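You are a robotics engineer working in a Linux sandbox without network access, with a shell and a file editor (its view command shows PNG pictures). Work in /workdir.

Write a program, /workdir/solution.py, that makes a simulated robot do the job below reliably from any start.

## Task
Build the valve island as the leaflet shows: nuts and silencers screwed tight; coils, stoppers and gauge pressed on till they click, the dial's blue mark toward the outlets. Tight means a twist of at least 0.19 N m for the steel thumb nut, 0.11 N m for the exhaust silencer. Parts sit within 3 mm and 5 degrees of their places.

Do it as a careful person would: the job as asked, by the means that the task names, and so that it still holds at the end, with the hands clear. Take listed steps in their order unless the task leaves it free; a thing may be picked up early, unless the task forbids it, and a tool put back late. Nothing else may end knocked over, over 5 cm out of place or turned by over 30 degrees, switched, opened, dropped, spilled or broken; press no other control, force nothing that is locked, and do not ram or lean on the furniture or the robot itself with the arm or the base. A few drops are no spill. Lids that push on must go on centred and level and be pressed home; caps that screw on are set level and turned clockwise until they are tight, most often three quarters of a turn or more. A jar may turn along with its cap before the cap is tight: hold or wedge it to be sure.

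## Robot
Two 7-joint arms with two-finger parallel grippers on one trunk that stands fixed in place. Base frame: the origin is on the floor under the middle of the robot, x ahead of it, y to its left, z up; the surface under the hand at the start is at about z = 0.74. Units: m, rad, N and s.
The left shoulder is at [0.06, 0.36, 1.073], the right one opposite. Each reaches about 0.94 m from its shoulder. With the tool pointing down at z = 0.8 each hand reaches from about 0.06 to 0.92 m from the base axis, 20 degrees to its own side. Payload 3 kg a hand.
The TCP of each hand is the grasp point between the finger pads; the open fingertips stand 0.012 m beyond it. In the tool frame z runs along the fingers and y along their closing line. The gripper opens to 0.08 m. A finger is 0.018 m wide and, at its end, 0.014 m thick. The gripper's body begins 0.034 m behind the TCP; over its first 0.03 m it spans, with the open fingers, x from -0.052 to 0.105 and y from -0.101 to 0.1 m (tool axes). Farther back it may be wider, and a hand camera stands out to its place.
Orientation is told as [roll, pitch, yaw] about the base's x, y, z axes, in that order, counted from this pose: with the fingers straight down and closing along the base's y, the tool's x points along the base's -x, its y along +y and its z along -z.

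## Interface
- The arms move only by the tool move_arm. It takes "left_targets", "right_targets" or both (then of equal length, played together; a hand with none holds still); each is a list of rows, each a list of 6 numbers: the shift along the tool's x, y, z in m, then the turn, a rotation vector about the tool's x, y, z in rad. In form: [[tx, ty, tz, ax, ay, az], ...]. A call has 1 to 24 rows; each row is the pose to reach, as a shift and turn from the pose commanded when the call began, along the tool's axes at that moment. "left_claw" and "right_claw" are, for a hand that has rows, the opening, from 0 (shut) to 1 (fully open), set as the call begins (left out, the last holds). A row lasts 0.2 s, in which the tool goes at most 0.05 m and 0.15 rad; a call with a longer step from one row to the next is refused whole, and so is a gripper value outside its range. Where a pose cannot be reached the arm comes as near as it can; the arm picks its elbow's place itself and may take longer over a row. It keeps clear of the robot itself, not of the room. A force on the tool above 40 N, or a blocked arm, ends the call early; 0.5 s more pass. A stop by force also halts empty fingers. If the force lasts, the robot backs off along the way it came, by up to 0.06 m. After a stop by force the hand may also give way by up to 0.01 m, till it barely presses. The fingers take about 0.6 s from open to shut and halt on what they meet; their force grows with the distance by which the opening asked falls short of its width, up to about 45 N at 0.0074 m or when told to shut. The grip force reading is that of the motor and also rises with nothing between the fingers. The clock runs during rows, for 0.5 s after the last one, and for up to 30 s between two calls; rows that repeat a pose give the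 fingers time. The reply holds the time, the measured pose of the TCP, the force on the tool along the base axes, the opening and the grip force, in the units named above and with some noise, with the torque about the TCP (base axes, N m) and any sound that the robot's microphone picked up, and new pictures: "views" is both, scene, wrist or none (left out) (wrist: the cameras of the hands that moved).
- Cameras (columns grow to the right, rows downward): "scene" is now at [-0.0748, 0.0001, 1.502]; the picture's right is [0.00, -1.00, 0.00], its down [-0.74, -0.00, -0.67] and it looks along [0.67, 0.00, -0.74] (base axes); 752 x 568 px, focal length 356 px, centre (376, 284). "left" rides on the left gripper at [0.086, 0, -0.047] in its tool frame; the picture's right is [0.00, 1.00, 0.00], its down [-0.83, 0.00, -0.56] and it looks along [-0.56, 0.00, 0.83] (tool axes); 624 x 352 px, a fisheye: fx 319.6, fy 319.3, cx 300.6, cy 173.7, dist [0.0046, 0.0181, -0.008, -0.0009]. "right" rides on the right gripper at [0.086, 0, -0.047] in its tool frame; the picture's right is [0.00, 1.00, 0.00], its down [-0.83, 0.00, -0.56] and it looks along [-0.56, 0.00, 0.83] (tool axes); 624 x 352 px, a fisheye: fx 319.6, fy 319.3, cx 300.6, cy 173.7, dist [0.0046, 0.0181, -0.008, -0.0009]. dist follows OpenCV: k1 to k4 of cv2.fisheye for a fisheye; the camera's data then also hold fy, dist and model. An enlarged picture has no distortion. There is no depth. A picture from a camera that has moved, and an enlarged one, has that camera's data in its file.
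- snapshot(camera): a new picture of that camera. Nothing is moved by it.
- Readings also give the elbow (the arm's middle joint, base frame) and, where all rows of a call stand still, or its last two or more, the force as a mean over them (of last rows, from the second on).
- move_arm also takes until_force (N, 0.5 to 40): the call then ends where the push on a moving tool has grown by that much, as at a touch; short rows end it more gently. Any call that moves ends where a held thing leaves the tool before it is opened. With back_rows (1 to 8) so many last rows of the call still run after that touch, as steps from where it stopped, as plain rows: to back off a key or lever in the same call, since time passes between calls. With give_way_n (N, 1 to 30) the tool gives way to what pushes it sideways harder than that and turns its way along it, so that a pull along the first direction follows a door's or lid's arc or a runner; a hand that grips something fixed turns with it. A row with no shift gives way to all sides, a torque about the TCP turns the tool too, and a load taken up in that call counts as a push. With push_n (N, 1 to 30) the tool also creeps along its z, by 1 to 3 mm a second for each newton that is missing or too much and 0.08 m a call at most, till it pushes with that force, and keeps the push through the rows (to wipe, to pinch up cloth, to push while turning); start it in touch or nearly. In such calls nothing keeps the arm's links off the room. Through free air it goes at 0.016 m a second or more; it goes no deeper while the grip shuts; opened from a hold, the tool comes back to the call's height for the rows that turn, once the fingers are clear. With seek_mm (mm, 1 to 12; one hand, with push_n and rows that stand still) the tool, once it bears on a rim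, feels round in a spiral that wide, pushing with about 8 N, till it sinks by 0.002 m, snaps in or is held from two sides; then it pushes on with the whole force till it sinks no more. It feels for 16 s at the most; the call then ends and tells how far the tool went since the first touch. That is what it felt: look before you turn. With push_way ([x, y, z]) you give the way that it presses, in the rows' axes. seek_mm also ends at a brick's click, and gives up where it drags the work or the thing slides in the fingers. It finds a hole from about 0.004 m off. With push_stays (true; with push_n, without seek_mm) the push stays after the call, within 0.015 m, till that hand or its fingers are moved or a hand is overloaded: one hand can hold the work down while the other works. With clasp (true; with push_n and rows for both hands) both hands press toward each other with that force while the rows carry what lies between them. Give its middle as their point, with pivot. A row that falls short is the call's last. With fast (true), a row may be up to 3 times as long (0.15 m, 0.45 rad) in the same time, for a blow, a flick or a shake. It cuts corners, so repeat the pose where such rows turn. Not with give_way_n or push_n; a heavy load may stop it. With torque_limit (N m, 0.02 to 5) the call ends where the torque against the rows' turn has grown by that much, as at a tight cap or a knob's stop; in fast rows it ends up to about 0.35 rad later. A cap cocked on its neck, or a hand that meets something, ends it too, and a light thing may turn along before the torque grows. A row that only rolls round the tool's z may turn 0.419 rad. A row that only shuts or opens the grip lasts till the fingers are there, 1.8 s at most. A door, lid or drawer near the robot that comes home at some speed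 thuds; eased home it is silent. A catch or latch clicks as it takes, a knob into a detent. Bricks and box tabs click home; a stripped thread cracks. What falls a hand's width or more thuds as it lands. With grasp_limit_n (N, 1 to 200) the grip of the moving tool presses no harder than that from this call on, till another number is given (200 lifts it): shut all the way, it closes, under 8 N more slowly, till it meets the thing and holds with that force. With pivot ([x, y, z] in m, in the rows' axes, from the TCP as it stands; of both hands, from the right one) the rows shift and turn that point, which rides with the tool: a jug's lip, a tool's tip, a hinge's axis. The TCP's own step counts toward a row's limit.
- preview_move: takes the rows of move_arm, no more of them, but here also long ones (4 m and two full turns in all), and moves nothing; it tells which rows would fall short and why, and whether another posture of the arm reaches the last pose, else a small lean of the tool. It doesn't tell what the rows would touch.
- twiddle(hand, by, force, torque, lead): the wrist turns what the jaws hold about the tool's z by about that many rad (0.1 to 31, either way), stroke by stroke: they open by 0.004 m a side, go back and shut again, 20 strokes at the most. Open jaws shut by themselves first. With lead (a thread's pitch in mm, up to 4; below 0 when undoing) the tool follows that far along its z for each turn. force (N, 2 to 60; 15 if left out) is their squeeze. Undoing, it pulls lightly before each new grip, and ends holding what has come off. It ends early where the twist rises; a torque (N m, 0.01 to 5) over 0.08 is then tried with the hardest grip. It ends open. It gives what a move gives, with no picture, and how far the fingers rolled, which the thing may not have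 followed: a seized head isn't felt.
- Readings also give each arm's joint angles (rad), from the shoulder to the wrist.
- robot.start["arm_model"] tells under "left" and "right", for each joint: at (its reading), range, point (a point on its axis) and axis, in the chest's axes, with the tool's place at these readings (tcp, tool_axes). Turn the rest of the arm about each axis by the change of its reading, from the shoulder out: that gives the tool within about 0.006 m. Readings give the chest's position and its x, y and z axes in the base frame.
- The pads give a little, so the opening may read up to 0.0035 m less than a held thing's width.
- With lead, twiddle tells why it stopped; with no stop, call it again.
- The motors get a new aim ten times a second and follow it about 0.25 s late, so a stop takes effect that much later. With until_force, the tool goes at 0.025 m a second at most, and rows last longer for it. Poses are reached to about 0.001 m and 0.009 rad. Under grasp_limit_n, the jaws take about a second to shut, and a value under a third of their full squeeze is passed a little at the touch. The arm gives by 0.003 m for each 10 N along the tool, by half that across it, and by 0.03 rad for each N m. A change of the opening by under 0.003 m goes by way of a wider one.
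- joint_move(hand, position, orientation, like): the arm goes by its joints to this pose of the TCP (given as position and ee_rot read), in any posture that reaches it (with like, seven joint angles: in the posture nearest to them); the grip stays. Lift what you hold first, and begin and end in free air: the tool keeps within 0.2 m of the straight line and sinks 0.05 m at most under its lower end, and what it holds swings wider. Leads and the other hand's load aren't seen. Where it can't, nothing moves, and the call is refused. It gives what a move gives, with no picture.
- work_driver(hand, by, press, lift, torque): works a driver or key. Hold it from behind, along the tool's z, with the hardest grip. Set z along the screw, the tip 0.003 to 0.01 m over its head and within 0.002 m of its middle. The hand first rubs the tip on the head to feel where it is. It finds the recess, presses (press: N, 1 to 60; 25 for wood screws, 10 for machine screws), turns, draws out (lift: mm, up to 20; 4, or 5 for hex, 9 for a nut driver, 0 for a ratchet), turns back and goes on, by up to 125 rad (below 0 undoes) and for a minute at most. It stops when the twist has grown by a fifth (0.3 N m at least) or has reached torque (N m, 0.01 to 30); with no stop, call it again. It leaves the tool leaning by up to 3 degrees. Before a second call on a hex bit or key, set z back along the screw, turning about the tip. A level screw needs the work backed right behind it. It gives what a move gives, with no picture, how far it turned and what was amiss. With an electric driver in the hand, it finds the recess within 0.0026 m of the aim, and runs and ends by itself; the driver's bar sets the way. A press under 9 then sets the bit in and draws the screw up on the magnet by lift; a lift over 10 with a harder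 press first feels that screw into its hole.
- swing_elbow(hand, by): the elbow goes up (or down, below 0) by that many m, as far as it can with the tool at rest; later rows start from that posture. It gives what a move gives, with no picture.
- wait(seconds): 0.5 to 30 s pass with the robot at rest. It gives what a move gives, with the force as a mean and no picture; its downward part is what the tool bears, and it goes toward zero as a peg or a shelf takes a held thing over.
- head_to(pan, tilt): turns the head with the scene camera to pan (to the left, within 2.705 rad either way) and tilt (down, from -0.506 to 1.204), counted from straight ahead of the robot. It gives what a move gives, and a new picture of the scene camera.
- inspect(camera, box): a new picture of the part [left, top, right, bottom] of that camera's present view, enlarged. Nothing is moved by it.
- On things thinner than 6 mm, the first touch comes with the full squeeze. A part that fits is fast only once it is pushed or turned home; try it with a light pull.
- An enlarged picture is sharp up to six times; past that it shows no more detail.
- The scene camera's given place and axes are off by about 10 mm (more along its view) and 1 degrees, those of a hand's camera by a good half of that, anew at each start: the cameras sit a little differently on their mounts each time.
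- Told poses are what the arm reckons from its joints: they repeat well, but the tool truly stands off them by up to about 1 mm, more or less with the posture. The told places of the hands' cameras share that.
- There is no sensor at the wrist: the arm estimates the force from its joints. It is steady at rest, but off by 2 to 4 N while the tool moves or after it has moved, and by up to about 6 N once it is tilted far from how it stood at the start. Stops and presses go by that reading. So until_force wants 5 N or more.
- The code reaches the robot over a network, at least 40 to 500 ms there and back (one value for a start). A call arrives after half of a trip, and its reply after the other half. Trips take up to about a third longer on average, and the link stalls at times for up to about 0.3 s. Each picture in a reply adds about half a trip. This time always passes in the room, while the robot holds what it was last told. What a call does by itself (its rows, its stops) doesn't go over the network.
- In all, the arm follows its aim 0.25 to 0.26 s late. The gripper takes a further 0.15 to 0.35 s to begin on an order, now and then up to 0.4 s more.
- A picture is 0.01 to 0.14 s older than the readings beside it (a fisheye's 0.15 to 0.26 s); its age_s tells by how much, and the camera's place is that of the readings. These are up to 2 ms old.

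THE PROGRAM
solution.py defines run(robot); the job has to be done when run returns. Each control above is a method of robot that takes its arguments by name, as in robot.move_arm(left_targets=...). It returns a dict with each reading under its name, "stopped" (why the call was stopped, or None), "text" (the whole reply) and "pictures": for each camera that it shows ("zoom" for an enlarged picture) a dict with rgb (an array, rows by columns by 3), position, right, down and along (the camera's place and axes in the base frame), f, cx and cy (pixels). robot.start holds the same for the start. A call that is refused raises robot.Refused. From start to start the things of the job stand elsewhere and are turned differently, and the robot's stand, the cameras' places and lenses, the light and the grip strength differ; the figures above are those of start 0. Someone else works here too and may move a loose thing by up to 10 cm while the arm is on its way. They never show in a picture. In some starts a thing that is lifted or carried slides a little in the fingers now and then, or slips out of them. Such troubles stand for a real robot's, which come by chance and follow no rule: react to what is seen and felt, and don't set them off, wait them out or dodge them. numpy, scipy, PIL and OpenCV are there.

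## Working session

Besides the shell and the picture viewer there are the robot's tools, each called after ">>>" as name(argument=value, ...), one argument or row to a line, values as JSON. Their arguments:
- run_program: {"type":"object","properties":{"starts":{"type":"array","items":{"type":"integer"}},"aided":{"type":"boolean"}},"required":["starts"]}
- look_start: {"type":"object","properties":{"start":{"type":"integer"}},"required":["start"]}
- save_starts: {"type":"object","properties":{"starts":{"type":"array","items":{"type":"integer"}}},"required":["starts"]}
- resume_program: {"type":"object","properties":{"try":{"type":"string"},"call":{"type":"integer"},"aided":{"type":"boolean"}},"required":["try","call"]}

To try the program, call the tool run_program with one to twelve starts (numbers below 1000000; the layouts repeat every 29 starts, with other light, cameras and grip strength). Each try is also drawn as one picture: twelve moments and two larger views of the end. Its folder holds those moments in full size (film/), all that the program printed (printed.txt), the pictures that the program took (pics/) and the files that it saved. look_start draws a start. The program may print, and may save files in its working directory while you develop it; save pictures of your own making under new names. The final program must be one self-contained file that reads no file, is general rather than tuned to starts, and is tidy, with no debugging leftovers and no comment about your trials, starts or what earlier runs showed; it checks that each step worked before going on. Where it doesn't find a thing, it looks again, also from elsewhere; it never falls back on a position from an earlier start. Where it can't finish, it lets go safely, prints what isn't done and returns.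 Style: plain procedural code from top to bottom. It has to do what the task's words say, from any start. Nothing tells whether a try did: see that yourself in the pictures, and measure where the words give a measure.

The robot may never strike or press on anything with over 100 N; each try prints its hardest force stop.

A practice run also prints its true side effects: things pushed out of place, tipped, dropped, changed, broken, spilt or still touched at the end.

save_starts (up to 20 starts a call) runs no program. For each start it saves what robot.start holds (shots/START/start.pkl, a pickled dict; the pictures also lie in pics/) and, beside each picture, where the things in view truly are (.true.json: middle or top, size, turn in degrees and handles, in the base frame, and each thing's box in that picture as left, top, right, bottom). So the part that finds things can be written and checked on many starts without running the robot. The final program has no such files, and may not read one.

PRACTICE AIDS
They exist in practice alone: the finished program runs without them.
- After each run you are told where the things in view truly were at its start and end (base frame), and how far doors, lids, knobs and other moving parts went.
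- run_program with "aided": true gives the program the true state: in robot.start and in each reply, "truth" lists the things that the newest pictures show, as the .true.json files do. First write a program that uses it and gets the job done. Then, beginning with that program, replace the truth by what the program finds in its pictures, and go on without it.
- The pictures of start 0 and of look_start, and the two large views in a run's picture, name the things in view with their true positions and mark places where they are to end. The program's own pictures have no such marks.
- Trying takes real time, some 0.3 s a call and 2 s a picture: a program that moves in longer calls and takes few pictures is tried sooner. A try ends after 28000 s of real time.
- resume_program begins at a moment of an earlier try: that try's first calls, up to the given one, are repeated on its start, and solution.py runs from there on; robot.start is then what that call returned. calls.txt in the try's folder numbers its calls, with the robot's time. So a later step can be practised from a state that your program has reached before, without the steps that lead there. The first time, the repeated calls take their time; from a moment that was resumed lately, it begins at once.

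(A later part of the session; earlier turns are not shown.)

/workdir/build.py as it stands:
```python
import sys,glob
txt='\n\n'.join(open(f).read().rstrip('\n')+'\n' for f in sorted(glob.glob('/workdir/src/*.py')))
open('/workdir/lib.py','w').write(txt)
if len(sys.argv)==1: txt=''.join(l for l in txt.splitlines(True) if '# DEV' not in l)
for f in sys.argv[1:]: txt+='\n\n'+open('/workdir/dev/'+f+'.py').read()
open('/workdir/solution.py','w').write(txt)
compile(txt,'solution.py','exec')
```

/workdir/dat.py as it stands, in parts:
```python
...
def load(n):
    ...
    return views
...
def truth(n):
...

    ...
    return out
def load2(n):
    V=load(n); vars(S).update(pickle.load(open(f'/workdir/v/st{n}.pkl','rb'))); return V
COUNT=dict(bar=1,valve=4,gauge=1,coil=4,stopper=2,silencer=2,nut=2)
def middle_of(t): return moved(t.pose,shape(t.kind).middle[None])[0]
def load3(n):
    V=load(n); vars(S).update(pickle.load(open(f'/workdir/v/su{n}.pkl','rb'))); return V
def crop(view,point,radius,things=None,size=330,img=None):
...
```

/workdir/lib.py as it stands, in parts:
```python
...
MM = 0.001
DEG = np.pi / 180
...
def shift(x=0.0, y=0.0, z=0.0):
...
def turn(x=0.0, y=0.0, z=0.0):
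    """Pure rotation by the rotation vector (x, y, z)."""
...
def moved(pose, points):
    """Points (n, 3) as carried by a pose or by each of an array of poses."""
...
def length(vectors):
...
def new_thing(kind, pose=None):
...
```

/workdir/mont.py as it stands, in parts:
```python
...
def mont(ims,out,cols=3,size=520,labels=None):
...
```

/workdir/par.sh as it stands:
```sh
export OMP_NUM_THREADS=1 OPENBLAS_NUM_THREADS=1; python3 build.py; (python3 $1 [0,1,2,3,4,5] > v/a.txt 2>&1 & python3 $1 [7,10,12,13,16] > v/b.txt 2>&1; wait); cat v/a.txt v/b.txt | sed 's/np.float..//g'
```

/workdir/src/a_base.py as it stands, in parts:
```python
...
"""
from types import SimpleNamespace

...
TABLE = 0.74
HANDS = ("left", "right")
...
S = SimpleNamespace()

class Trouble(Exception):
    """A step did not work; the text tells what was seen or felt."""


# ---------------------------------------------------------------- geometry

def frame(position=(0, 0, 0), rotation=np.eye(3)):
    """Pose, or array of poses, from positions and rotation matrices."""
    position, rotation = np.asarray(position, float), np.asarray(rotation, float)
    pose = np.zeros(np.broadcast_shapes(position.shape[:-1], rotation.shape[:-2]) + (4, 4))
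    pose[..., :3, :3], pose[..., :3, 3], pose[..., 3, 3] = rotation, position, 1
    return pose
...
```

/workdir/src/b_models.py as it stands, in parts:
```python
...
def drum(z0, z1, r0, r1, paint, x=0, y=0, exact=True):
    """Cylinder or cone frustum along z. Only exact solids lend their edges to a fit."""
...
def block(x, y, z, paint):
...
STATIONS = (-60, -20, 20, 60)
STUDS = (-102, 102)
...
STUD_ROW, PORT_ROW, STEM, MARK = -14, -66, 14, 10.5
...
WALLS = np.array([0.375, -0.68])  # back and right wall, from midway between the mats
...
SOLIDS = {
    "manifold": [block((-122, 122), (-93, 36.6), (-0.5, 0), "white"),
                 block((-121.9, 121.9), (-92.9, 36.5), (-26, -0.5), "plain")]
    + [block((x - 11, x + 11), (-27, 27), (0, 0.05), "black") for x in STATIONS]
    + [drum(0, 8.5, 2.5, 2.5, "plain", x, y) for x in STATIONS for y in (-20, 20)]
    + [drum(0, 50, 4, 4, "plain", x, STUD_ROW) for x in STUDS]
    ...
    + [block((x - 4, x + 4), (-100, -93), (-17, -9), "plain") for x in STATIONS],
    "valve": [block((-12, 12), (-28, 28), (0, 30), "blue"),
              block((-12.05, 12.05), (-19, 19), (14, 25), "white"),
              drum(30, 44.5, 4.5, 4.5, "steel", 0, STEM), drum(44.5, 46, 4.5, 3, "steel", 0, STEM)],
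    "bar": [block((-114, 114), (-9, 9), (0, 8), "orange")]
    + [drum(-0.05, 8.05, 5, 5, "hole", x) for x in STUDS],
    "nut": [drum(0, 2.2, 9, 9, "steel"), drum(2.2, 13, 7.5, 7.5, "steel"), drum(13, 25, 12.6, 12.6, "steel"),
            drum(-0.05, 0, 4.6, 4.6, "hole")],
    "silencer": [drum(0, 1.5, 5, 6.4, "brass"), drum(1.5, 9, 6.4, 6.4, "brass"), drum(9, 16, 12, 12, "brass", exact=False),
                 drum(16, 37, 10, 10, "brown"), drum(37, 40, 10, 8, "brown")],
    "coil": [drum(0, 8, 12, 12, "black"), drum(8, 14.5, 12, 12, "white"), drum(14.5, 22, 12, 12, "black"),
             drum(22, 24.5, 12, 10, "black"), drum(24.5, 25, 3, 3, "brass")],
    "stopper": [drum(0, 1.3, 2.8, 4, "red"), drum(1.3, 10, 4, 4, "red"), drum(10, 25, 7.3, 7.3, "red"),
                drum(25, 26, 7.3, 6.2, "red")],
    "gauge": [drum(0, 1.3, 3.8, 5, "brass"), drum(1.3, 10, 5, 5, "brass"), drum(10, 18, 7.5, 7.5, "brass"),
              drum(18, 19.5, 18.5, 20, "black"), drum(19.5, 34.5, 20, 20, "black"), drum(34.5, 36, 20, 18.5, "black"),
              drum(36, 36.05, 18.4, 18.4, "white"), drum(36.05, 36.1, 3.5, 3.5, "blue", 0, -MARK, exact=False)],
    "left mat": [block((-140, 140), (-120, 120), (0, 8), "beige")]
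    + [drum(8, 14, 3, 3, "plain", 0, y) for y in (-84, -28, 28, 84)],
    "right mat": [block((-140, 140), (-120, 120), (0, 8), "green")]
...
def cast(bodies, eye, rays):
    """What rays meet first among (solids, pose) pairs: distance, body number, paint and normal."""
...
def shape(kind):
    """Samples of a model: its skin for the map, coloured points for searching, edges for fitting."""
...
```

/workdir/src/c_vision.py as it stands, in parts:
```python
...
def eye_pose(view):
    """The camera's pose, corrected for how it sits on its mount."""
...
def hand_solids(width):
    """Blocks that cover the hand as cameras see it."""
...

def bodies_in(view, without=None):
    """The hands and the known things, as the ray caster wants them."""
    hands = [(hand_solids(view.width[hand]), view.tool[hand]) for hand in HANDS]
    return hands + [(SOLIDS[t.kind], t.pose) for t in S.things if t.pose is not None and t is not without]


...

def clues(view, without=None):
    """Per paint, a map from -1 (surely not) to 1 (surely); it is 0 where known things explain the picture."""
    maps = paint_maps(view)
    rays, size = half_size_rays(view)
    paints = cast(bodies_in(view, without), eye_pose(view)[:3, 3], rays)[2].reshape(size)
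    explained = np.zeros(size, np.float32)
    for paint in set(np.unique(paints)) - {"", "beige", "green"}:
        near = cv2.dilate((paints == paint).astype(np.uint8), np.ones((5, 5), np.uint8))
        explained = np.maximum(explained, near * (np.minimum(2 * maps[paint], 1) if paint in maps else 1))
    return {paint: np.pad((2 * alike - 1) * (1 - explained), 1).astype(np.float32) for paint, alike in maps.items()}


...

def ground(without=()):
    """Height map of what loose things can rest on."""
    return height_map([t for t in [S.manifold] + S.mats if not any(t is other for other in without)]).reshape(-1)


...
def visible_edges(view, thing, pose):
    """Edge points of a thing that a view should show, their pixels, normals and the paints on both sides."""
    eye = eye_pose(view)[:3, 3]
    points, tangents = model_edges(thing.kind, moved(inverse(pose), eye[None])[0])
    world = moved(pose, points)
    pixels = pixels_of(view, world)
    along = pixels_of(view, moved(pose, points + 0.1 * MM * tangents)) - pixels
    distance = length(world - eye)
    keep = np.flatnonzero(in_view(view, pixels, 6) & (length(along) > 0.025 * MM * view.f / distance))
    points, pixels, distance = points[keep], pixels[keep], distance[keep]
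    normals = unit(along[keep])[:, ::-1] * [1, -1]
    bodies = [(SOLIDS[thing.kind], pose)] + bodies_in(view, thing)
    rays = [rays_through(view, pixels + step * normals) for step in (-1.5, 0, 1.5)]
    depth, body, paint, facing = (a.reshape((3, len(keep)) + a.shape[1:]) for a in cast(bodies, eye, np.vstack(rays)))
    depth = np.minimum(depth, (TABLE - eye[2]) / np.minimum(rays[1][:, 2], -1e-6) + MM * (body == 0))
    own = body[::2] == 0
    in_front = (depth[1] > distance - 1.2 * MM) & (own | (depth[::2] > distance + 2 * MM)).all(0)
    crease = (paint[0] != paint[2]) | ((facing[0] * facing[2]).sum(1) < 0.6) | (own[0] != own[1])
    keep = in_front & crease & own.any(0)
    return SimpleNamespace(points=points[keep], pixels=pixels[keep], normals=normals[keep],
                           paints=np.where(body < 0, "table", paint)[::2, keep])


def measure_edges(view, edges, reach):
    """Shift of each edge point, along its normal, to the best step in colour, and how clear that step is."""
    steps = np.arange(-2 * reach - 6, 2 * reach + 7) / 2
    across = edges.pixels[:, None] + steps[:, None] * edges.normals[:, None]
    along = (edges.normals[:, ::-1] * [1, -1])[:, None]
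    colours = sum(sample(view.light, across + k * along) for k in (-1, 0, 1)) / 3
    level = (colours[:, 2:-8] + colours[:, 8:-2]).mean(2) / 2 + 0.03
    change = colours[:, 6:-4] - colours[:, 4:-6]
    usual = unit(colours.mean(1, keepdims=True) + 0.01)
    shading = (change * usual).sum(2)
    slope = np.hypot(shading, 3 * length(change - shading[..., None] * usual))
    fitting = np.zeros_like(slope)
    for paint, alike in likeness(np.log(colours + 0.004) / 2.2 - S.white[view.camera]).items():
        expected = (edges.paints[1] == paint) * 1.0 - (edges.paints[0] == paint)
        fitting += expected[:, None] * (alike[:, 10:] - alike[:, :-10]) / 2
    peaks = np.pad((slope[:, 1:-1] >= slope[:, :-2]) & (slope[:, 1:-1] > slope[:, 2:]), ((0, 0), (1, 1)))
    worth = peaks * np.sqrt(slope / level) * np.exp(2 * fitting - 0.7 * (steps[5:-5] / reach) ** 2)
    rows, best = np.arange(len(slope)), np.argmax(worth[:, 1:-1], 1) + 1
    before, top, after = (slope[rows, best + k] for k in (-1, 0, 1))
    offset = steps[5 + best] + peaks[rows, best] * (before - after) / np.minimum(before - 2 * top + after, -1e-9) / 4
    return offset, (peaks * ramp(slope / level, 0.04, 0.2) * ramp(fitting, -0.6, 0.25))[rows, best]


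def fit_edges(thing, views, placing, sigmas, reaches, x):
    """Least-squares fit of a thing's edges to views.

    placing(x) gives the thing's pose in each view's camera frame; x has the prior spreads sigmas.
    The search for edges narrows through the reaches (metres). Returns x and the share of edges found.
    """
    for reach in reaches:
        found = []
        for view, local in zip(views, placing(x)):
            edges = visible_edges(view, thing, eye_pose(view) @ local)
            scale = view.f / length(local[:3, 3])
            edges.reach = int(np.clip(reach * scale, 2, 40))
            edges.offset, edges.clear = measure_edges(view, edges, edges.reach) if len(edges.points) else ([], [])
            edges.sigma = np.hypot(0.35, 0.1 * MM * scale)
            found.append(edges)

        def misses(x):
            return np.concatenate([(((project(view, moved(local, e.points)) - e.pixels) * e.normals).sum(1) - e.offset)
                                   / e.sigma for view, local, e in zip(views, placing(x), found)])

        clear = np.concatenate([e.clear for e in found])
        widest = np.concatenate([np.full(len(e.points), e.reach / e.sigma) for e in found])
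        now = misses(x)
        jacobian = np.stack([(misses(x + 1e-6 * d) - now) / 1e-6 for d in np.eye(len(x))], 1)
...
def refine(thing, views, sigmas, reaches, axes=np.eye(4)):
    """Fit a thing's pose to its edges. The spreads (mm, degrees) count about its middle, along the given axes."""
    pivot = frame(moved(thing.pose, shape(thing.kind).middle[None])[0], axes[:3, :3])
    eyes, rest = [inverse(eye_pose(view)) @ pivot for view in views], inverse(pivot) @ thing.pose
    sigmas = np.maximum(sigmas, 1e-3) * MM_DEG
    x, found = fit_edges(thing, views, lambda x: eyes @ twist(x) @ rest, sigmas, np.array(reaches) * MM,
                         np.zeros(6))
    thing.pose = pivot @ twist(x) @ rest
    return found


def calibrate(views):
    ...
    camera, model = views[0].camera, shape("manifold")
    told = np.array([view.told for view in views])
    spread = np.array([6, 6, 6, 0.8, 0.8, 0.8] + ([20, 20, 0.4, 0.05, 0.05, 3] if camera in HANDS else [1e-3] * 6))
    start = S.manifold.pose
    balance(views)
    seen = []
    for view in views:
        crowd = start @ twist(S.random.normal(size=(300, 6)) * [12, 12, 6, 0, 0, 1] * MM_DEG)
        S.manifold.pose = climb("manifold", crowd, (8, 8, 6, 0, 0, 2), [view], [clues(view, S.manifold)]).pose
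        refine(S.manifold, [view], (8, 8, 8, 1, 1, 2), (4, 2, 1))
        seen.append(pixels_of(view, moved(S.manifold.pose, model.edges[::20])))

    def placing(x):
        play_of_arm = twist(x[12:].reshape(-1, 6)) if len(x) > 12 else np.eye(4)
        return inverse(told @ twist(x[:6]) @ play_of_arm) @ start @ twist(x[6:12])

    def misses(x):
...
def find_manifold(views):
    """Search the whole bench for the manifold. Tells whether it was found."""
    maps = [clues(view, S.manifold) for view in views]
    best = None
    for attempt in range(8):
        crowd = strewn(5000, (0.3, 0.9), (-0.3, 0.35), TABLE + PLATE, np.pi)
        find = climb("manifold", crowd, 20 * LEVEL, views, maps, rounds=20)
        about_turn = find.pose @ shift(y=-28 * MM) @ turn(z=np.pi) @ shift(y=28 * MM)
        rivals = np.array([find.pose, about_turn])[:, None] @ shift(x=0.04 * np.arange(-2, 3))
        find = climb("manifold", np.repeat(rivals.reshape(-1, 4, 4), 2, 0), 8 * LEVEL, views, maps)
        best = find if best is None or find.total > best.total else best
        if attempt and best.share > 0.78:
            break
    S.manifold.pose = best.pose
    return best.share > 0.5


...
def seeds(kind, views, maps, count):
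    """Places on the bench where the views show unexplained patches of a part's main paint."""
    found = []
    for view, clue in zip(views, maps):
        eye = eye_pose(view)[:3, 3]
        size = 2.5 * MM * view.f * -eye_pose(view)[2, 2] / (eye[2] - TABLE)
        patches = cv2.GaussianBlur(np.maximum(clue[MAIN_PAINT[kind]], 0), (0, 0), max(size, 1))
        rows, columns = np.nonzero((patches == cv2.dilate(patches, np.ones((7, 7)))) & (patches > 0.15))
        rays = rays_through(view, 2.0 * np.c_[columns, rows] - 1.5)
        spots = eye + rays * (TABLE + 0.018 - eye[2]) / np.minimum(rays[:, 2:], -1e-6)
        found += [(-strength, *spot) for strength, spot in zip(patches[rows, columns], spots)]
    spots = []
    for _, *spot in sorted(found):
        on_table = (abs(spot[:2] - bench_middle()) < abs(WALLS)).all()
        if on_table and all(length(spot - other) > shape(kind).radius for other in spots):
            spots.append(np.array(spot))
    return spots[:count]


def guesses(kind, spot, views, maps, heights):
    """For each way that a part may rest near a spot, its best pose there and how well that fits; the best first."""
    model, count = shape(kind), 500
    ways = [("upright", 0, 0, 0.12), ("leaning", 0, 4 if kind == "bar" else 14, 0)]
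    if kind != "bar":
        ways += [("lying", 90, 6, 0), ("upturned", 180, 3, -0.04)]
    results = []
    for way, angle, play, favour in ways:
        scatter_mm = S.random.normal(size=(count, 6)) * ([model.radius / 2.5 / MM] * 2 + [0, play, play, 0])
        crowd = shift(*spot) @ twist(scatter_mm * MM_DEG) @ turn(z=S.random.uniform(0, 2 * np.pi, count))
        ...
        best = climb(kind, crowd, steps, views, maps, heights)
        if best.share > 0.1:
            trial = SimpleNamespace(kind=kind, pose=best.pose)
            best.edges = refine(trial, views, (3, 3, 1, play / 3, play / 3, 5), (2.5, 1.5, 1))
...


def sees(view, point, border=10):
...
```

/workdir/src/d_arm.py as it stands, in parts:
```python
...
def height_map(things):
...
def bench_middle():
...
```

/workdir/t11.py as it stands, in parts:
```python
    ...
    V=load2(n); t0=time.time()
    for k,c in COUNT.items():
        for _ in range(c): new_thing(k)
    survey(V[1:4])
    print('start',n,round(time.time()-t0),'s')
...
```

View /workdir/start0/pics/000_scene.png

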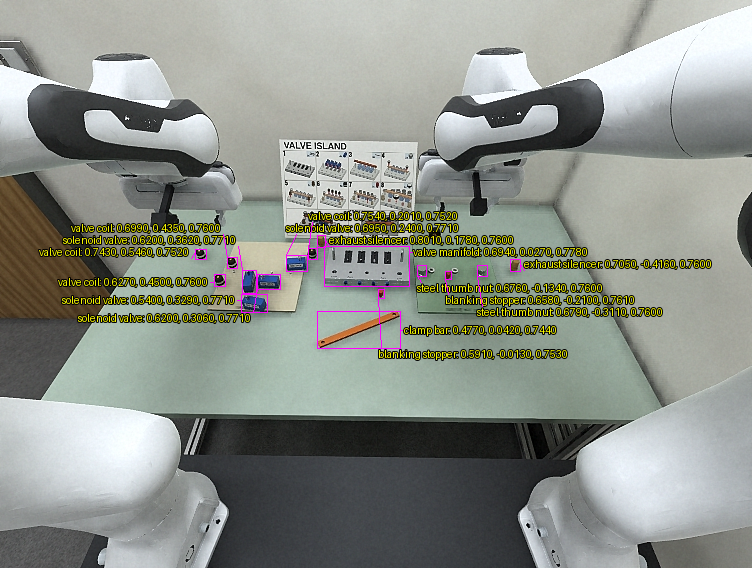

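```bash
cd /workdir; cat t13.py mont.py fake.py; python3 - <<'E'
import json,glob
t=json.load(open(glob.glob('/workdir/shots/0/**/*scene*.true.json',recursive=True)[0]))
for x in t['things']: print({k:v for k,v in x.items() if k!='box'})
E
```

```text
from dat import *
import sys,collections
kinds=sys.argv[1].split(',')
ROWS=collections.defaultdict(list)
for n in sorted(RUNS):
  V=load3(n)
  for t in S.things:
    if t.kind not in kinds or t.pose is None: continue
    c=middle_of(t)
    vs=[v for v in V[1:] if sees(v,c,25) and cast(bodies_in(v,t),eye_pose(v)[:3,3],unit(c-eye_pose(v)[:3,3])[None])[0][0]>length(c-eye_pose(v)[:3,3])]
    cam=collections.Counter(v.camera for v in vs if v.camera!='scene' and v.f/length(c-eye_pose(v)[:3,3])>1200).most_common(1)
    if not cam or cam[0][1]<(1 if t.kind=='gauge' else 3): continue
    vs=[v for v in vs if v.camera==cam[0][0]]
    t.pose=None
    g=guesses(t.kind,c,vs,[clues(v) for v in vs],ground())
    if not g: continue
    g=g[0]; t.pose=g.pose; up=tilt(t.pose)<5*DEG
    if up: t.pose=rested(t.kind,(frame(t.pose[:3,3])@turn(z=heading(t.pose)))[None],ground())[0]
    q=refine(t,vs,(2,2,.4,0,0,3) if up else (2,2,2,5,5,5),(2,1.5,1.5))
    E,r=S.last; k=0
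    if t.kind=='gauge': print(n,g.way,len(vs),round(q,2),middle_of(t))
    for v,e in zip(vs,E):
        m=len(e.points); rr=r[k:k+m]*e.sigma; k+=m
        if not m: continue
        p=e.points; cen=np.array([0,.014,0]) if t.kind=='valve' else np.zeros(3)
        rad=length((p-cen)[:,:2]); out=unit((p-cen)*[1,1,0])
        dirs=[out,np.tile(UP,(m,1))]
        keys=[(round(a*1e3,1),round(b*1e3,1)) for a,b in zip(rad,p[:,2])]
        nodes={(round(r_*1e3,1),round(z*1e3,1)) for s in SOLIDS[t.kind] if s.radii for r_,z in zip(s.radii,(s.low[2],s.high[2]))}
        keys=[k_ if k_ in nodes else ('side',k_[0]) for k_ in keys]
        if t.kind in('valve','bar'):
            for i in range(m):
                if t.kind=='bar' or p[i,2]<.0301 and abs(rad[i]-.0045)>1e-5:
                    a=np.round(abs(p[i])*1e3,2); lab=a[0]==12.05
                    if t.kind=='bar':
                        hr=np.hypot(a[0]-102,a[1]); keys[i]=('hole',) if hr<6 else ('end',) if a[0]==114 else ('long',a[2]) if a[1]==9 else ('x',)
                        dirs[0][i]=unit(np.array([np.sign(p[i,0])*(a[0]-102)*MM,p[i,1],0])) if hr<6 else np.sign(p[i])*([1,0,0] if a[0]==114 else [0,1,0])
                    else:
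                        keys[i]=(('label end',) if a[1]==SOLIDS['valve'][1].high[1]*1e3 else ('label z',a[2])) if lab else ('end',) if a[1]==28 else ('long',a[2])
                        dirs[0][i]=np.sign(p[i])*([0,1,0] if 'end' in keys[i][0] else [1,0,0])
        G=np.stack([((pixels_of(v,moved(t.pose,p+1e-3*d))-pixels_of(v,moved(t.pose,p)))*e.normals).sum(1) for d in dirs],1)
        for i in range(m): ROWS[t.kind,keys[i]].append((*G[i],-rr[i],e.clear[i]))
for k in sorted(ROWS,key=str):
    a=np.array(ROWS[k])
    if len(a)<25: continue
    x=np.zeros(2)
    for _ in range(10):
        w=a[:,3]/(1+((a[:,:2]@x-a[:,2])/1.)**2)
        x=np.linalg.solve(a[:,:2].T@(a[:,:2]*w[:,None])+np.eye(2)*3,a[:,:2].T@(w*a[:,2]))
    print(k[0],*k[1],'| n',len(a),'d',x.round(2),'ok',round(np.mean(a[:,3]*(abs(a[:,:2]@x-a[:,2])<1)),2))
import sys,pickle,cv2,numpy as np
def mont(ims,out,cols=3,size=520,labels=None):
    T=[]
    for i,im in enumerate(ims):
        s=size/max(im.shape[:2]); a=cv2.resize(im,None,fx=s,fy=s,interpolation=cv2.INTER_AREA if s<1 else cv2.INTER_CUBIC)
        t=np.zeros((size,size,3),np.uint8); t[:a.shape[0],:a.shape[1]]=a[:size,:size]
        cv2.putText(t,str(labels[i] if labels else i),(3,14),0,0.5,(255,0,255),1)
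        T.append(t)
    while len(T)%cols: T.append(np.zeros_like(T[0]))
    cv2.imwrite(out,np.vstack([np.hstack(T[i:i+cols]) for i in range(0,len(T),cols)])[...,::-1])
if __name__=='__main__':
    import glob
    run=glob.glob(f'/workdir/runs/{sys.argv[1]}*')[0]
    P=pickle.load(open(run+'/pics.pkl','rb'))
    idx=eval(sys.argv[2]) if len(sys.argv)>2 else range(len(P))
    cols=int(sys.argv[3]) if len(sys.argv)>3 else 3
    size=int(sys.argv[4]) if len(sys.argv)>4 else 520
    mont([P[i]['rgb'] for i in idx],'/workdir/v/m.png',cols,size,[f"{i} {P[i].get('tag','')}" for i in idx])
import pickle,numpy as np
class Fake:
    def __init__(s,n): s.start=pickle.load(open(f'/workdir/shots/{n}/start.pkl','rb'))
{'name': 'valve manifold', 'centre': [0.694, 0.027, 0.778], 'size': [0.244, 0.137, 0.076], 'yaw': -91.0, 'tilt': 0, 'foot_top_z': [0.74, 0.816]}
{'name': 'solenoid valve', 'centre': [0.62, 0.306, 0.771], 'size': [0.024, 0.056, 0.046], 'yaw': -1.0, 'tilt': 0, 'foot_top_z': [0.748, 0.794]}
{'name': 'solenoid valve', 'centre': [0.54, 0.329, 0.771], 'size': [0.024, 0.056, 0.046], 'yaw': -11.0, 'tilt': 0, 'foot_top_z': [0.748, 0.794]}
{'name': 'solenoid valve', 'centre': [0.62, 0.362, 0.771], 'size': [0.024, 0.056, 0.046], 'yaw': -85.0, 'tilt': 0, 'foot_top_z': [0.748, 0.794]}
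{'name': 'solenoid valve', 'centre': [0.695, 0.24, 0.771], 'size': [0.024, 0.056, 0.046], 'yaw': -173.0, 'tilt': 0, 'foot_top_z': [0.748, 0.794]}
{'name': 'clamp bar', 'centre': [0.477, 0.042, 0.744], 'size': [0.228, 0.018, 0.008], 'yaw': 117.0, 'tilt': 0, 'foot_top_z': [0.74, 0.748]}
{'name': 'valve coil', 'centre': [0.754, 0.201, 0.752], 'size': [0.024, 0.024, 0.025], 'yaw': 121.0, 'tilt': 0, 'foot_top_z': [0.74, 0.765]}
{'name': 'valve coil', 'centre': [0.743, 0.546, 0.752], 'size': [0.024, 0.024, 0.025], 'yaw': 166.0, 'tilt': 0, 'foot_top_z': [0.74, 0.765]}
{'name': 'valve coil', 'centre': [0.699, 0.435, 0.76], 'size': [0.024, 0.024, 0.025], 'yaw': -98.0, 'tilt': 0, 'foot_top_z': [0.748, 0.773]}
{'name': 'valve coil', 'centre': [0.627, 0.45, 0.76], 'size': [0.024, 0.024, 0.025], 'yaw': 40.0, 'tilt': 0, 'foot_top_z': [0.748, 0.773]}
{'name': 'steel thumb nut', 'centre': [0.676, -0.134, 0.76], 'size': [0.026, 0.026, 0.025], 'yaw': -58.0, 'tilt': 0, 'foot_top_z': [0.748, 0.773]}
{'name': 'exhaust silencer', 'centre': [0.801, 0.178, 0.76], 'size': [0.022, 0.025, 0.04], 'yaw': 7.0, 'tilt': 0, 'foot_top_z': [0.74, 0.78]}
{'name': 'blanking stopper', 'centre': [0.658, -0.21, 0.761], 'size': [0.015, 0.015, 0.026], 'yaw': 6.0, 'tilt': 0, 'foot_top_z': [0.748, 0.774]}
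{'name': 'steel thumb nut', 'centre': [0.679, -0.311, 0.76], 'size': [0.026, 0.026, 0.025], 'yaw': -171.0, 'tilt': 0, 'foot_top_z': [0.748, 0.773]}
{'name': 'exhaust silencer', 'centre': [0.705, -0.416, 0.76], 'size': [0.022, 0.025, 0.04], 'yaw': 15.0, 'tilt': 0, 'foot_top_z': [0.74, 0.78]}
{'name': 'blanking stopper', 'centre': [0.591, -0.013, 0.753], 'size': [0.015, 0.015, 0.026], 'yaw': 7.0, 'tilt': 0, 'foot_top_z': [0.74, 0.766]}
```

```bash
cd /workdir; python3 - <<'E'
p='src/b_models.py'; s=open(p).read()
a=s.index('    "valve": [block'); b=s.index('    "left mat"')
s=s[:a]+'''    "valve": [block((-12, 12), (-28, 28), (0, 30), "blue"),
              block((-12.05, 12.05), (-20, 20), (14, 25.6), "white"),
              drum(30, 44.5, 4.5, 4.5, "steel", 0, STEM), drum(44.5, 46, 4.5, 3.3, "steel", 0, STEM)],
    "bar": [block((-114, 114), (-9, 9), (0, 8), "orange")]
    + [drum(-0.05, 8.05, 4.75, 4.75, "hole", x) for x in STUDS],
    "nut": [drum(0, 2.2, 9, 9, "steel"), drum(2.2, 13, 7.5, 7.5, "steel"), drum(13, 25, 12.4, 12.4, "steel"),
            drum(-0.05, 0, 4.6, 4.6, "hole")],
    "silencer": [drum(0, 2.2, 5, 6.4, "brass"), drum(2.2, 9, 6.4, 6.4, "brass"),
                 drum(9, 15, 12, 12, "brass", exact=False), drum(15, 37, 10.3, 10.3, "brown"),
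                 drum(37, 39.7, 10.3, 8.7, "brown")],
    "coil": [drum(0, 7.5, 12, 12, "black"), drum(7.5, 14, 12, 12, "white"), drum(14, 23, 12, 12, "black"),
             drum(23, 24.6, 12, 10.8, "black"), drum(24.6, 25.3, 2.7, 2.7, "brass")],
    "stopper": [drum(0, 1.3, 2.8, 4, "red"), drum(1.3, 9.7, 4, 4, "red"), drum(9.7, 24.5, 7.4, 7.4, "red"),
                drum(24.5, 25.5, 7.4, 6.8, "red")],
    "gauge": [drum(0, 1.3, 3.8, 5, "brass"), drum(1.3, 10, 5, 5, "brass"), drum(10, 18, 7.5, 7.5, "brass"),
              drum(18, 19.5, 18.5, 20, "black"), drum(19.5, 34.5, 20, 20, "black"), drum(34.5, 36, 20, 18.3, "black"),
              drum(36, 36.05, 18, 18, "white"), drum(36.05, 36.1, 3.5, 3.5, "blue", 0, -MARK, exact=False)],
'''+s[b:]
open(p,'w').write(s)
E
time bash par.sh t11.py
```

```text
start 0 26 s
   extra gauge [ 0.842 -0.192  0.76 ] lying 0.71 0.82
   rejected [('nut', 'lea', 0.99, 0.15), ('nut', 'lea', 1.0, 0.03)]
start 1 24 s
   stopper [ 0.818 -0.217  0.753] [ 9.2 -2.6 -4.9] tilt 0 92 dyaw 0 lying 0.54 0.68
   extra gauge [ 0.824 -0.351  0.758] upright 0.71 0.88
   rejected [('nut', 'lyi', 0.99, 0.02)]
start 2 24 s
   extra gauge [ 0.563 -0.371  0.758] upright 0.78 0.93
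   rejected [('nut', 'lyi', 0.14, 0.65)]
start 3 20 s
   extra gauge [ 0.802 -0.02   0.758] upright 0.45 0.84
   rejected [('nut', 'lea', 1.0, 0.17), ('nut', 'lea', 0.5, 0.33), ('nut', 'lyi', 0.65, 0.07), ('nut', 'lea', 0.73, 0.09)]
start 4 20 s
   extra gauge [ 0.816 -0.365  0.759] upright 0.76 0.95
   rejected [('nut', 'lyi', 0.96, 0.19), ('nut', 'lea', 1.2, 0.21), ('nut', 'lea', 0.72, 0.2)]
start 5 19 s
  MISSED valve [0.561 0.552 0.763] 0
  MISSED coil [0.683 0.589 0.752] 0
   extra gauge [ 0.535 -0.217  0.766] upright 0.77 0.94
   rejected [('valve', 'upr', 0.16, 0.84), ('valve', 'upr', 0.16, 0.85), ('valve', 'upr', 0.16, 0.85), ('valve', 'lea', 0.17, 0.77), ('nut', 'lea', 0.99, 0.08), ('nut', 'lea', 0.77, 0.4), ('nut', 'lea', 0.79, 0.16)]
start 7 23 s
  MISSED nut [ 0.593 -0.439  0.76 ] 0
   extra gauge [ 0.857 -0.367  0.758] upright 0.68 0.93
   extra nut [ 0.857 -0.628  0.755] leaning 0.80 0.33
   rejected [('gauge', 'lyi', 0.43, 0.34), ('gauge', 'lyi', 0.45, 0.29), ('nut', 'upr', 0.45, 0.64), ('nut', 'lea', 0.58, 0.22)]
start 10 21 s
   extra gauge [ 0.625 -0.348  0.766] upright 0.83 0.93
   rejected [('coil', 'lyi', 0.13, 0.64), ('nut', 'lyi', 0.65, 0.25), ('nut', 'lea', 0.88, 0.14)]
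start 12 23 s
  MISSED coil [0.632 0.538 0.752] 87
   silencer [ 0.864 -0.144  0.768] [ 9.1 -0.9 -7.9] tilt 0 0 dyaw 0 upright 0.85 0.76
   extra gauge [ 0.752 -0.055  0.757] lying 0.79 0.81
   rejected [('nut', 'lea', 1.0, 0.0)]
start 13 23 s
   valve [0.445 0.206 0.763] [ 0.1 -0.5 -0.7] tilt 0 0 dyaw 180 upright 0.72 0.69
   extra gauge [ 0.711 -0.357  0.766] upright 0.73 0.95
   rejected [('nut', 'lea', 1.0, 0.13), ('nut', 'lea', 0.76, 0.17), ('nut', 'lea', 0.86, 0.14), ('nut', 'lea', 1.0, 0.15)]
start 16 25 s
  MISSED nut [ 0.869 -0.259  0.752] 180
   extra gauge [ 0.743 -0.43   0.758] upright 0.77 0.93
   extra nut [ 0.807 -0.616  0.753] upright 1.29 0.46
   rejected [('nut', 'lea', 1.0, 0.06), ('nut', 'lea', 0.86, 0.15), ('nut', 'lea', 0.74, 0.21), ('nut', 'lea', 0.75, 0.21)]
real	2m14.884s
user	4m0.074s
sys	0m1.353s
```

```bash
cd /workdir; ls runs; wc runs/007*/printed.txt; grep -n "" runs/007*/printed.txt | cut -c1-190 | sed -n '20,110p'
```

```text
002_start1
003_start0
004_start0
005_start0
006_start0
007_start0
008_start0
008_start3
009_start1
009_start10
009_start12
009_start13
009_start16
009_start2
009_start4
009_start5
009_start7
  82 1682 9917 runs/007_start0/printed.txt
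20:opened [0.7081, -0.0757, 0.8276] [-0.002, -0.004, 0.185] F [-1.3, -1.2, -1.3] Tz -0.03 w 0.0332 0.1 ['right_mean force: [-0.5, -0.76, -1.5]'] t 313.0 real 2
21:shut [0.7083, -0.076, 0.8275] [0.007, 0.0, 0.505] F [-0.7, -1.0, -1.3] Tz -0.03 w 0.0246 45.0 ['right_mean force: [-1.05, -0.78, -1.26]'] t 316.0 real 1
22:tight [0.7083, -0.0759, 0.8275] [0.004, 0.002, 0.387] F [-1.7, -0.9, -0.5] Tz -0.04 w 0.0246 45.3 ['right_mean force: [-1.84, -0.85, -0.24]'] t 318.0 real 4
23:tight [0.7082, -0.0759, 0.8275] [0.0, 0.002, 0.274] F [-1.2, 1.1, -0.9] Tz 0.19 w 0.0246 45.2 ['right_mean force: [-1.19, 1.21, -0.82]'] t 320.0 real 4
24:tight [0.708, -0.0759, 0.8275] [0.0, 0.0, 0.146] F [-2.0, 0.9, -1.3] Tz 0.15 w 0.0246 45.2 ['right_mean force: [-2.24, 0.88, -1.2]'] t 322.0 real 3
25:tight [0.7081, -0.0759, 0.8275] [-0.002, 0.0, 0.031] F [-1.4, -1.6, -0.2] Tz 0.29 w 0.0248 44.9 ['right_mean force: [-1.91, -1.55, -0.28]'] t 324.1 real 3
26:tight [0.7079, -0.0758, 0.8275] [0.0, 0.0, -0.087] F [-1.6, 0.2, -1.1] Tz 0.39 w 0.0248 45.7 ['right_mean force: [-1.66, 0.15, -1.1]'] t 326.0 real 3
27:tight [0.7079, -0.0757, 0.8275] [0.0, 0.0, -0.209] F [-1.8, -1.6, -0.5] Tz 0.13 w 0.0251 44.9 ['right_mean force: [-1.77, -1.61, -0.63]'] t 328.1 real 3
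28:tight [0.7082, -0.0758, 0.8275] [-0.002, -0.002, -0.333] F [-2.0, -1.0, -1.0] Tz 0.3 w 0.0248 45.0 ['right_mean force: [-2.22, -0.94, -0.94]'] t 330.1 real 3
29:tight [0.7082, -0.0757, 0.8276] [-0.002, 0.002, -0.448] F [-2.9, -1.1, -0.7] Tz 0.25 w 0.0246 44.8 ['right_mean force: [-2.62, -1.19, -0.62]'] t 332.1 real 4
30:tight [0.7081, -0.0756, 0.8276] [0.0, 0.002, -0.567] F [-0.8, -1.4, -1.6] Tz 0.21 w 0.0246 44.6 ['right_mean force: [-1.35, -1.58, -1.23]'] t 334.1 real 3
31:TRUTH [([0.708, -0.075, 0.814], 126.0, 0, [0.802, 0.827]), ([0.693, 0.027, 0.778], -91.0, 0, [0.74, 0.816])]
32:down [0.6571, -0.0674, 0.8047] [0.002, -0.002, 0.695] F [-2.0, -0.9, -0.1] Tz 0.09 w 0.0197 45.2 ['stopped in row 4 (right hand): the force on the tool changed by as much as was asked'] t
33:turn [0.657, -0.0679, 0.8046] [-0.002, -0.002, -0.9] F [-1.9, 0.6, -2.3] Tz -0.05 w 0.0203 15.5 [] t 355.5 real 4
34:TRUTH [([0.657, -0.067, 0.784], -76.0, 1, [0.764, 0.805]), ([0.693, 0.027, 0.778], -91.0, 0, [0.74, 0.816])]
35:turn [0.6567, -0.0682, 0.8038] [-0.005, 0.002, -0.914] F [-1.9, -1.0, -1.7] Tz 0.01 w 0.0203 12.3 [] t 363.1 real 3
36:turn [0.6568, -0.0683, 0.804] [0.0, 0.0, -0.914] F [-1.6, -0.1, -0.5] Tz -0.08 w 0.0203 12.2 [] t 369.0 real 2
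37:turn [0.6572, -0.0685, 0.803] [-0.003, 0.002, -0.92] F [-2.1, -1.9, -0.9] Tz 0.05 w 0.0203 12.2 [] t 375.1 real 2
38:TRUTH [([0.657, -0.067, 0.78], 9.0, 0, [0.76, 0.8]), ([0.693, 0.027, 0.778], -91.0, 0, [0.74, 0.816])]
39:turn [0.6568, -0.068, 0.8031] [-0.004, 0.003, -0.913] F [-2.8, -0.8, -1.5] Tz 0.06 w 0.0203 12.6 [] t 381.6 real 2
40:turn [0.6571, -0.0684, 0.8025] [-0.003, 0.004, -0.914] F [-2.0, -0.9, -1.3] Tz -0.03 w 0.0203 12.5 [] t 388.0 real 3
41:turn [0.657, -0.0684, 0.8026] [-0.002, 0.002, -0.915] F [-3.0, 1.1, -1.9] Tz -0.01 w 0.0203 12.6 [] t 393.9 real 2
42:TRUTH [([0.657, -0.067, 0.779], 94.0, 0, [0.759, 0.799]), ([0.693, 0.027, 0.778], -91.0, 0, [0.74, 0.816])]
43:turn [0.6571, -0.0684, 0.8026] [-0.002, 0.002, -0.916] F [-2.5, 0.1, 0.4] Tz 0.0 w 0.02 12.4 [] t 399.9 real 2
44:turn [0.6568, -0.0679, 0.8019] [-0.004, 0.004, -0.915] F [-5.0, 0.2, -0.4] Tz -0.06 w 0.02 12.2 [] t 405.9 real 2
45:turn [0.6569, -0.0682, 0.802] [-0.002, 0.006, -0.913] F [-1.2, 1.2, -2.0] Tz 0.09 w 0.02 11.4 [] t 411.9 real 2
46:TRUTH [([0.657, -0.067, 0.778], 178.0, 0, [0.758, 0.798]), ([0.693, 0.027, 0.778], -91.0, 0, [0.74, 0.816])]
47:turn [0.6572, -0.0686, 0.8014] [-0.002, 0.003, -0.918] F [-3.6, -2.9, -1.1] Tz -0.1 w 0.02 12.0 [] t 418.2 real 3
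48:turn [0.6572, -0.0685, 0.801] [0.0, 0.001, -0.916] F [-2.1, -3.3, -0.2] Tz -0.08 w 0.02 13.2 [] t 424.8 real 3
49:turn [0.6569, -0.0679, 0.8009] [0.0, 0.003, -0.403] F [-1.3, -3.7, -1.0] Tz 0.1 w 0.02 13.7 ['stopped in row 4 (right hand): the torque grew by the amount asked'] t 431.5 real 3
50:TRUTH [([0.656, -0.067, 0.777], -68.0, 0, [0.757, 0.797]), ([0.693, 0.027, 0.778], -91.0, 0, [0.74, 0.816])]
51:opened [0.6578, -0.0685, 0.8011] [0.0, 0.003, -0.403] F [-2.7, -0.3, -1.9] Tz -0.11 w 0.027 0.0 ['right_mean force: [-2.67, -0.74, -1.33]'] t 434.5 real 2
52:shut [0.6572, -0.0679, 0.8012] [0.002, 0.004, 0.497] F [-4.0, 1.8, 0.0] Tz -0.07 w 0.0194 44.5 ['right_mean force: [-3.28, 0.62, -0.27]'] t 438.4 real 1
53:tight [0.6572, -0.0681, 0.8011] [0.0, 0.004, 0.384] F [-1.2, 4.0, -1.4] Tz 0.17 w 0.0194 44.9 ['right_mean force: [-1.17, 4.04, -1.35]'] t 440.4 real 2
54:tight [0.6572, -0.068, 0.8011] [0.0, 0.003, 0.267] F [-3.9, 2.2, -2.3] Tz 0.27 w 0.0197 45.3 ['right_mean force: [-3.96, 2.3, -2.26]'] t 442.4 real 2
55:tight [0.6572, -0.0681, 0.8011] [0.0, 0.0, 0.145] F [-2.5, 4.4, -1.8] Tz 0.12 w 0.0197 45.4 ['right_mean force: [-2.98, 4.22, -1.7]'] t 444.5 real 2
56:tight [0.6571, -0.0682, 0.8011] [0.002, 0.0, 0.018] F [-2.2, 3.6, -1.6] Tz -0.03 w 0.0194 44.6 ['right_mean force: [-2.27, 3.92, -1.55]'] t 446.5 real 2
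57:tight [0.6571, -0.0682, 0.8011] [0.002, 0.002, -0.093] F [-2.7, 2.8, -0.4] Tz 0.32 w 0.0194 45.3 ['right_mean force: [-2.85, 2.78, -0.29]'] t 448.5 real 2
58:tight [0.6573, -0.0682, 0.8011] [0.0, 0.002, -0.213] F [-2.7, 4.4, -0.4] Tz 0.23 w 0.0194 45.0 ['right_mean force: [-2.66, 4.36, -0.34]'] t 450.5 real 2
59:tight [0.6576, -0.0684, 0.8012] [0.0, 0.0, -0.339] F [-2.2, -0.3, -0.8] Tz -0.05 w 0.0197 44.4 ['right_mean force: [-2.28, 0.05, -0.38]'] t 452.5 real 2
60:tight [0.6575, -0.0685, 0.8012] [-0.002, 0.0, -0.461] F [-1.9, -0.9, -2.1] Tz -0.05 w 0.0192 45.2 ['right_mean force: [-2.23, -0.93, -1.83]'] t 454.6 real 2
61:tight [0.6575, -0.0686, 0.8012] [-0.002, 0.0, -0.572] F [-2.2, -0.6, -1.6] Tz 0.3 w 0.0192 44.7 ['right_mean force: [-1.96, -0.54, -1.66]'] t 456.6 real 3
62:TRUTH [([0.657, -0.068, 0.777], -77.0, 0, [0.757, 0.797]), ([0.693, 0.027, 0.778], -91.0, 0, [0.74, 0.816])]
63:jm [0.6002, -0.3, 0.9505] [-0.002, -0.002, 0.0] F [-1.8, 2.0, 0.0] Tz -0.26 w 0.0302 0.0 [] t 462.3 real 1
64:[0.168, 0.145, -0.056, 2.222, 0.01, 0.773, 0.105]
65:jm [0.5999, -0.3003, 0.9501] [0.0, -0.001, 2.998] F [-1.8, -1.2, -2.1] Tz -0.08 w 0.0302 0.1 [] t 467.1 real 3
66:[-0.89, 0.276, 1.018, 2.211, -0.325, 0.81, -2.66]
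67:jm [0.5001, -0.1001, 0.9502] [0.0, 0.897, 1.504] F [-0.2, -2.9, -1.1] Tz 0.21 w 0.0302 0.1 [] t 470.9 real 2
68:[0.67, 0.431, 0.093, 1.848, -0.59, 1.613, -0.524]
69:jm [0.5997, -0.3002, 0.9496] [0.003, 0.002, 0.002] F [-1.4, 1.5, -0.8] Tz 0.03 w 0.0302 0.1 [] t 473.1 real 1
70:[0.173, 0.147, -0.063, 2.22, 0.017, 0.775, 0.096]
71:cart [0.5004, -0.0993, 0.9503] [-0.005, 0.901, 1.494] F [-0.1, -2.4, -0.6] Tz 0.19 w 0.0302 0.0 [] t 476.8 real 2
72:[0.572, 0.445, 0.206, 1.836, -0.623, 1.642, -0.492]
73:cart [0.6003, -0.3006, 0.9497] [-0.002, 0.0, -0.002] F [-2.5, 0.3, -0.1] Tz -0.05 w 0.0302 0.1 [] t 480.5 real 2
74:[0.157, 0.147, -0.049, 2.22, 0.007, 0.775, 0.106]
75:cart [0.7002, -0.4297, 0.8991] [-0.002, 0.004, 3.004] F [-2.2, 0.9, -1.8] Tz -0.1 w 0.0302 0.0 [] t 486.0 real 3
76:[-0.363, 0.508, 0.278, 1.845, -0.182, 0.812, -2.997]
77:cart [0.8995, -0.434, 0.8198] [0.002, 0.794, 3.096] F [-1.0, 0.0, -0.1] Tz 0.31 w 0.0302 0.1 [] t 488.3 real 2
78:[-0.194, 1.122, 0.084, 1.293, -0.394, -0.066, -2.88]
79:cart [0.9396, -0.4342, 0.7797] [0.004, 0.797, 3.107] F [0.1, -0.8, -0.3] Tz 0.21 w 0.0302 0.1 [] t 489.7 real 1
80:[-0.208, 1.428, 0.199, 0.833, -0.391, 0.103, -2.993]
81:cart [0.9536, -0.4343, 0.7803] [0.004, 0.797, 3.105] F [-2.6, 0.5, -1.1] Tz 0.11 w 0.0302 0.1 ['right hand out of reach, approached as far as the arm can: row 1 (row 1: the arm is stretch
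82:[-0.175, 1.611, 0.271, 0.49, -0.339, 0.262, -3.112]
```

```bash
cd /workdir; cat > t14.py <<'E'
from dat import *
for n in range(20):
    m=[t for t in truth(n)['things'] if 'manifold' in t['name']][0]
    P=shift(*m['centre'][:2],0.766)@turn(z=m['yaw']*DEG)@shift(y=0.0315)
    pts=np.array([(x,0,0) for x in STATIONS]+[(x,STUD_ROW,0) for x in STUDS]+[(x,PORT_ROW,0) for x in (-95,-48,0,48,95)]+[(x,14,0) for x in STATIONS])*MM
    W=moved(P,pts)[:,:2]
    d=np.stack([length(W-[.06,s*.36]) for s in (1,-1)])
    print(n,m['centre'][:2],m['yaw'],'worst',d.min(0).max().round(3),'L',d[0].min().round(2),d[0].max().round(2),'R',d[1].min().round(2),d[1].max().round(2))
E
python3 t14.py
```

```text
0 [0.694, 0.027] -91.0 worst 0.766 L 0.65 0.78 R 0.67 0.82
1 [0.677, 0.0] -90.0 worst 0.745 L 0.64 0.78 R 0.64 0.78
2 [0.72, -0.068] -92.0 worst 0.79 L 0.71 0.86 R 0.65 0.79
3 [0.502, 0.102] -106.0 worst 0.573 L 0.46 0.57 R 0.54 0.74
4 [0.615, 0.005] 8.0 worst 0.739 L 0.57 0.75 R 0.56 0.76
5 [0.468, 0.087] 160.0 worst 0.594 L 0.39 0.59 R 0.54 0.68
6 [0.519, -0.097] -153.0 worst 0.63 L 0.59 0.71 R 0.43 0.63
7 [0.47, -0.092] -4.0 worst 0.584 L 0.53 0.7 R 0.39 0.58
8 [0.675, -0.121] -89.0 worst 0.724 L 0.7 0.86 R 0.6 0.72
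9 [0.56, 0.022] -172.0 worst 0.693 L 0.51 0.69 R 0.53 0.73
10 [0.747, -0.071] -90.0 worst 0.811 L 0.73 0.88 R 0.68 0.81
11 [0.578, -0.048] -17.0 worst 0.689 L 0.56 0.76 R 0.52 0.69
12 [0.728, 0.1] -90.0 worst 0.782 L 0.65 0.78 R 0.73 0.89
13 [0.657, 0.029] -22.0 worst 0.782 L 0.58 0.78 R 0.63 0.79
14 [0.683, -0.121] -90.0 worst 0.732 L 0.7 0.87 R 0.61 0.73
15 [0.478, -0.025] 176.0 worst 0.627 L 0.47 0.66 R 0.45 0.63
16 [0.677, 0.0] -90.0 worst 0.745 L 0.64 0.78 R 0.64 0.78
17 [0.562, 0.022] -144.0 worst 0.67 L 0.55 0.67 R 0.53 0.73
18 [0.677, 0.05] -90.0 worst 0.749 L 0.62 0.76 R 0.66 0.82
19 [0.678, -0.1] -90.0 worst 0.737 L 0.69 0.85 R 0.61 0.74
```

```bash
cd /workdir; python3 - <<'E'
p='src/c_vision.py'; s=open(p).read()
def rep(a,b,n=1):
    global s
    assert s.count(a)>=1,a
    s=s.replace(a,b)
rep('''def ground(without=()):
    """Height map of what loose things can rest on."""
    return height_map([t for t in [S.manifold] + S.mats if not any(t is other for other in without)]).reshape(-1)
''','''def ground():
    """Height map of what loose things can rest on."""
    return height_map([S.manifold] + S.mats + fitted()).reshape(-1)
''')
rep('''def bodies_in(view, without=None):
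    """The hands and the known things, as the ray caster wants them."""
    hands = [(hand_solids(view.width[hand]), view.tool[hand]) for hand in HANDS]
    return hands + [(SOLIDS[t.kind], t.pose) for t in S.things if t.pose is not None and t is not without]
''','''def bodies_in(view, without=()):
    """The hands and the known things, as the ray caster wants them."""
    hands = [(hand_solids(view.width[hand]), view.tool[hand]) for hand in HANDS]
    return hands + [(SOLIDS[t.kind], t.pose) for t in S.things if t.pose is not None and t not in without]
''')
rep('def clues(view, without=None):','def clues(view, without=()):')
rep('bodies_in(view, thing)','bodies_in(view, [thing])')
rep('clues(view, S.manifold)]).pose','clues(view, [S.manifold])]).pose')
rep('maps = [clues(view, S.manifold) for view in views]','maps = [clues(view, [S.manifold] + fitted()) for view in views]')
rep('''            edges = visible_edges(view, thing, eye_pose(view) @ local)
''','''            edges = visible_edges(view, thing, eye_pose(view) @ local)
            for valve in fitted("valve") if thing is S.manifold else ():
                more = visible_edges(view, valve, eye_pose(view) @ local @ valve.seat)
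                more.points = moved(valve.seat, more.points)
                edges = SimpleNamespace(**{key: np.concatenate([vars(edges)[key], vars(more)[key]])
                                           for key in vars(edges)})
''')
rep('paints=np.where(body < 0, "table", paint)[::2, keep])','paints=np.where(body < 0, "table", paint)[::2, keep].T)')
rep('expected = (edges.paints[1] == paint) * 1.0 - (edges.paints[0] == paint)','expected = (edges.paints[:, 1] == paint) * 1.0 - (edges.paints[:, 0] == paint)')
rep('''    pivot = frame(moved(thing.pose, shape(thing.kind).middle[None])[0], axes[:3, :3])
''','''    pivot = frame(middle_of(thing), axes[:3, :3])
''')
rep('''        spots = eye + rays * (TABLE + 0.018 - eye[2]) / np.minimum(rays[:, 2:], -1e-6)
''','''        steep = np.maximum(-rays[:, 2], 1e-6)
        depth = np.minimum(cast(bodies_in(view)[2:], eye, rays)[0], (eye[2] - TABLE) / steep)
        spots = eye + rays * (depth - 0.015 / steep)[:, None]
''')
rep('on_table = (abs(spot[:2] - bench_middle()) < abs(WALLS)).all()','on_table = (abs(spot[:2] - bench_middle()) < abs(WALLS)).all() and spot[2] < TABLE + 0.1')
rep('trial = SimpleNamespace(kind=kind, pose=best.pose)','trial = Thing(kind, best.pose)')
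open(p,'w').write(s)
p='src/a_base.py'; s=open(p).read()
rep('''class Trouble(Exception):
    """A step did not work; the text tells what was seen or felt."""
''','''class Trouble(Exception):
    """A step did not work; the text tells what was seen or felt."""


@dataclass(eq=False)
class Thing:
    """Something on the bench. Its pose is None while it is not found; a fitted part has a seat on the manifold."""
    kind: str
    pose: np.ndarray = None
    seat: np.ndarray = None
''')
rep('from types import SimpleNamespace','from dataclasses import dataclass\nfrom types import SimpleNamespace')
open(p,'w').write(s)
p='src/b_models.py'; s=open(p).read()
s+='''

def middle_of(thing):
    return moved(thing.pose, shape(thing.kind).middle[None])[0]


def fitted(kind=None):
    return [part for part in S.parts if part.seat is not None and kind in (None, part.kind)]


def loose(kind=None):
    return [part for part in S.parts if part.seat is None and kind in (None, part.kind)]
'''
open(p,'w').write(s)
p='src/d_arm.py'; s=open(p).read()
rep('if not any(t is other for other in without)]','if t not in without]')
open(p,'w').write(s)
p='dat.py'; s=open(p).read()
rep('''def load2(n):
    V=load(n); vars(S).update(pickle.load(open(f'/workdir/v/st{n}.pkl','rb'))); return V''','''def load2(n):
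    V=load(n); vars(S).update(pickle.load(open(f'/workdir/v/st{n}.pkl','rb')))
    S.things=[Thing(t.kind,t.pose) for t in S.things]; S.manifold,S.leaflet,*S.mats=S.things
    S.parts=[Thing(k) for k,c in COUNT.items() for _ in range(c)]; S.things+=S.parts
    return V''')
rep('def middle_of(t): return moved(t.pose,shape(t.kind).middle[None])[0]\n','')
open(p,'w').write(s)
p='t11.py'; s=open(p).read()
rep('''    for k,c in COUNT.items():
        for _ in range(c): new_thing(k)
''','')
open(p,'w').write(s)
E
python3 build.py; cat > t15.py <<'E'
from dat import *
from mont import mont
ims=[];lab=[]
for n,c in ((16,(.869,-.259,.752)),(7,(.593,-.439,.76)),(5,(.561,.552,.763)),(12,(.632,.538,.752))):
    V=load2(n); c=np.array(c)
    vs=[v for v in V[1:] if sees(v,c,5)]
    vs.sort(key=lambda v:(v.camera!='scene',-v.f/length(c-eye_pose(v)[:3,3])))
    for v in (vs+vs+vs+vs)[:4]: ims.append(crop(v,c,.05,size=260)); lab.append(f'{n} {v.camera}')
mont(ims,'v/m.png',4,260,lab)
E
python3 t15.py
```

```text
(no output)
```

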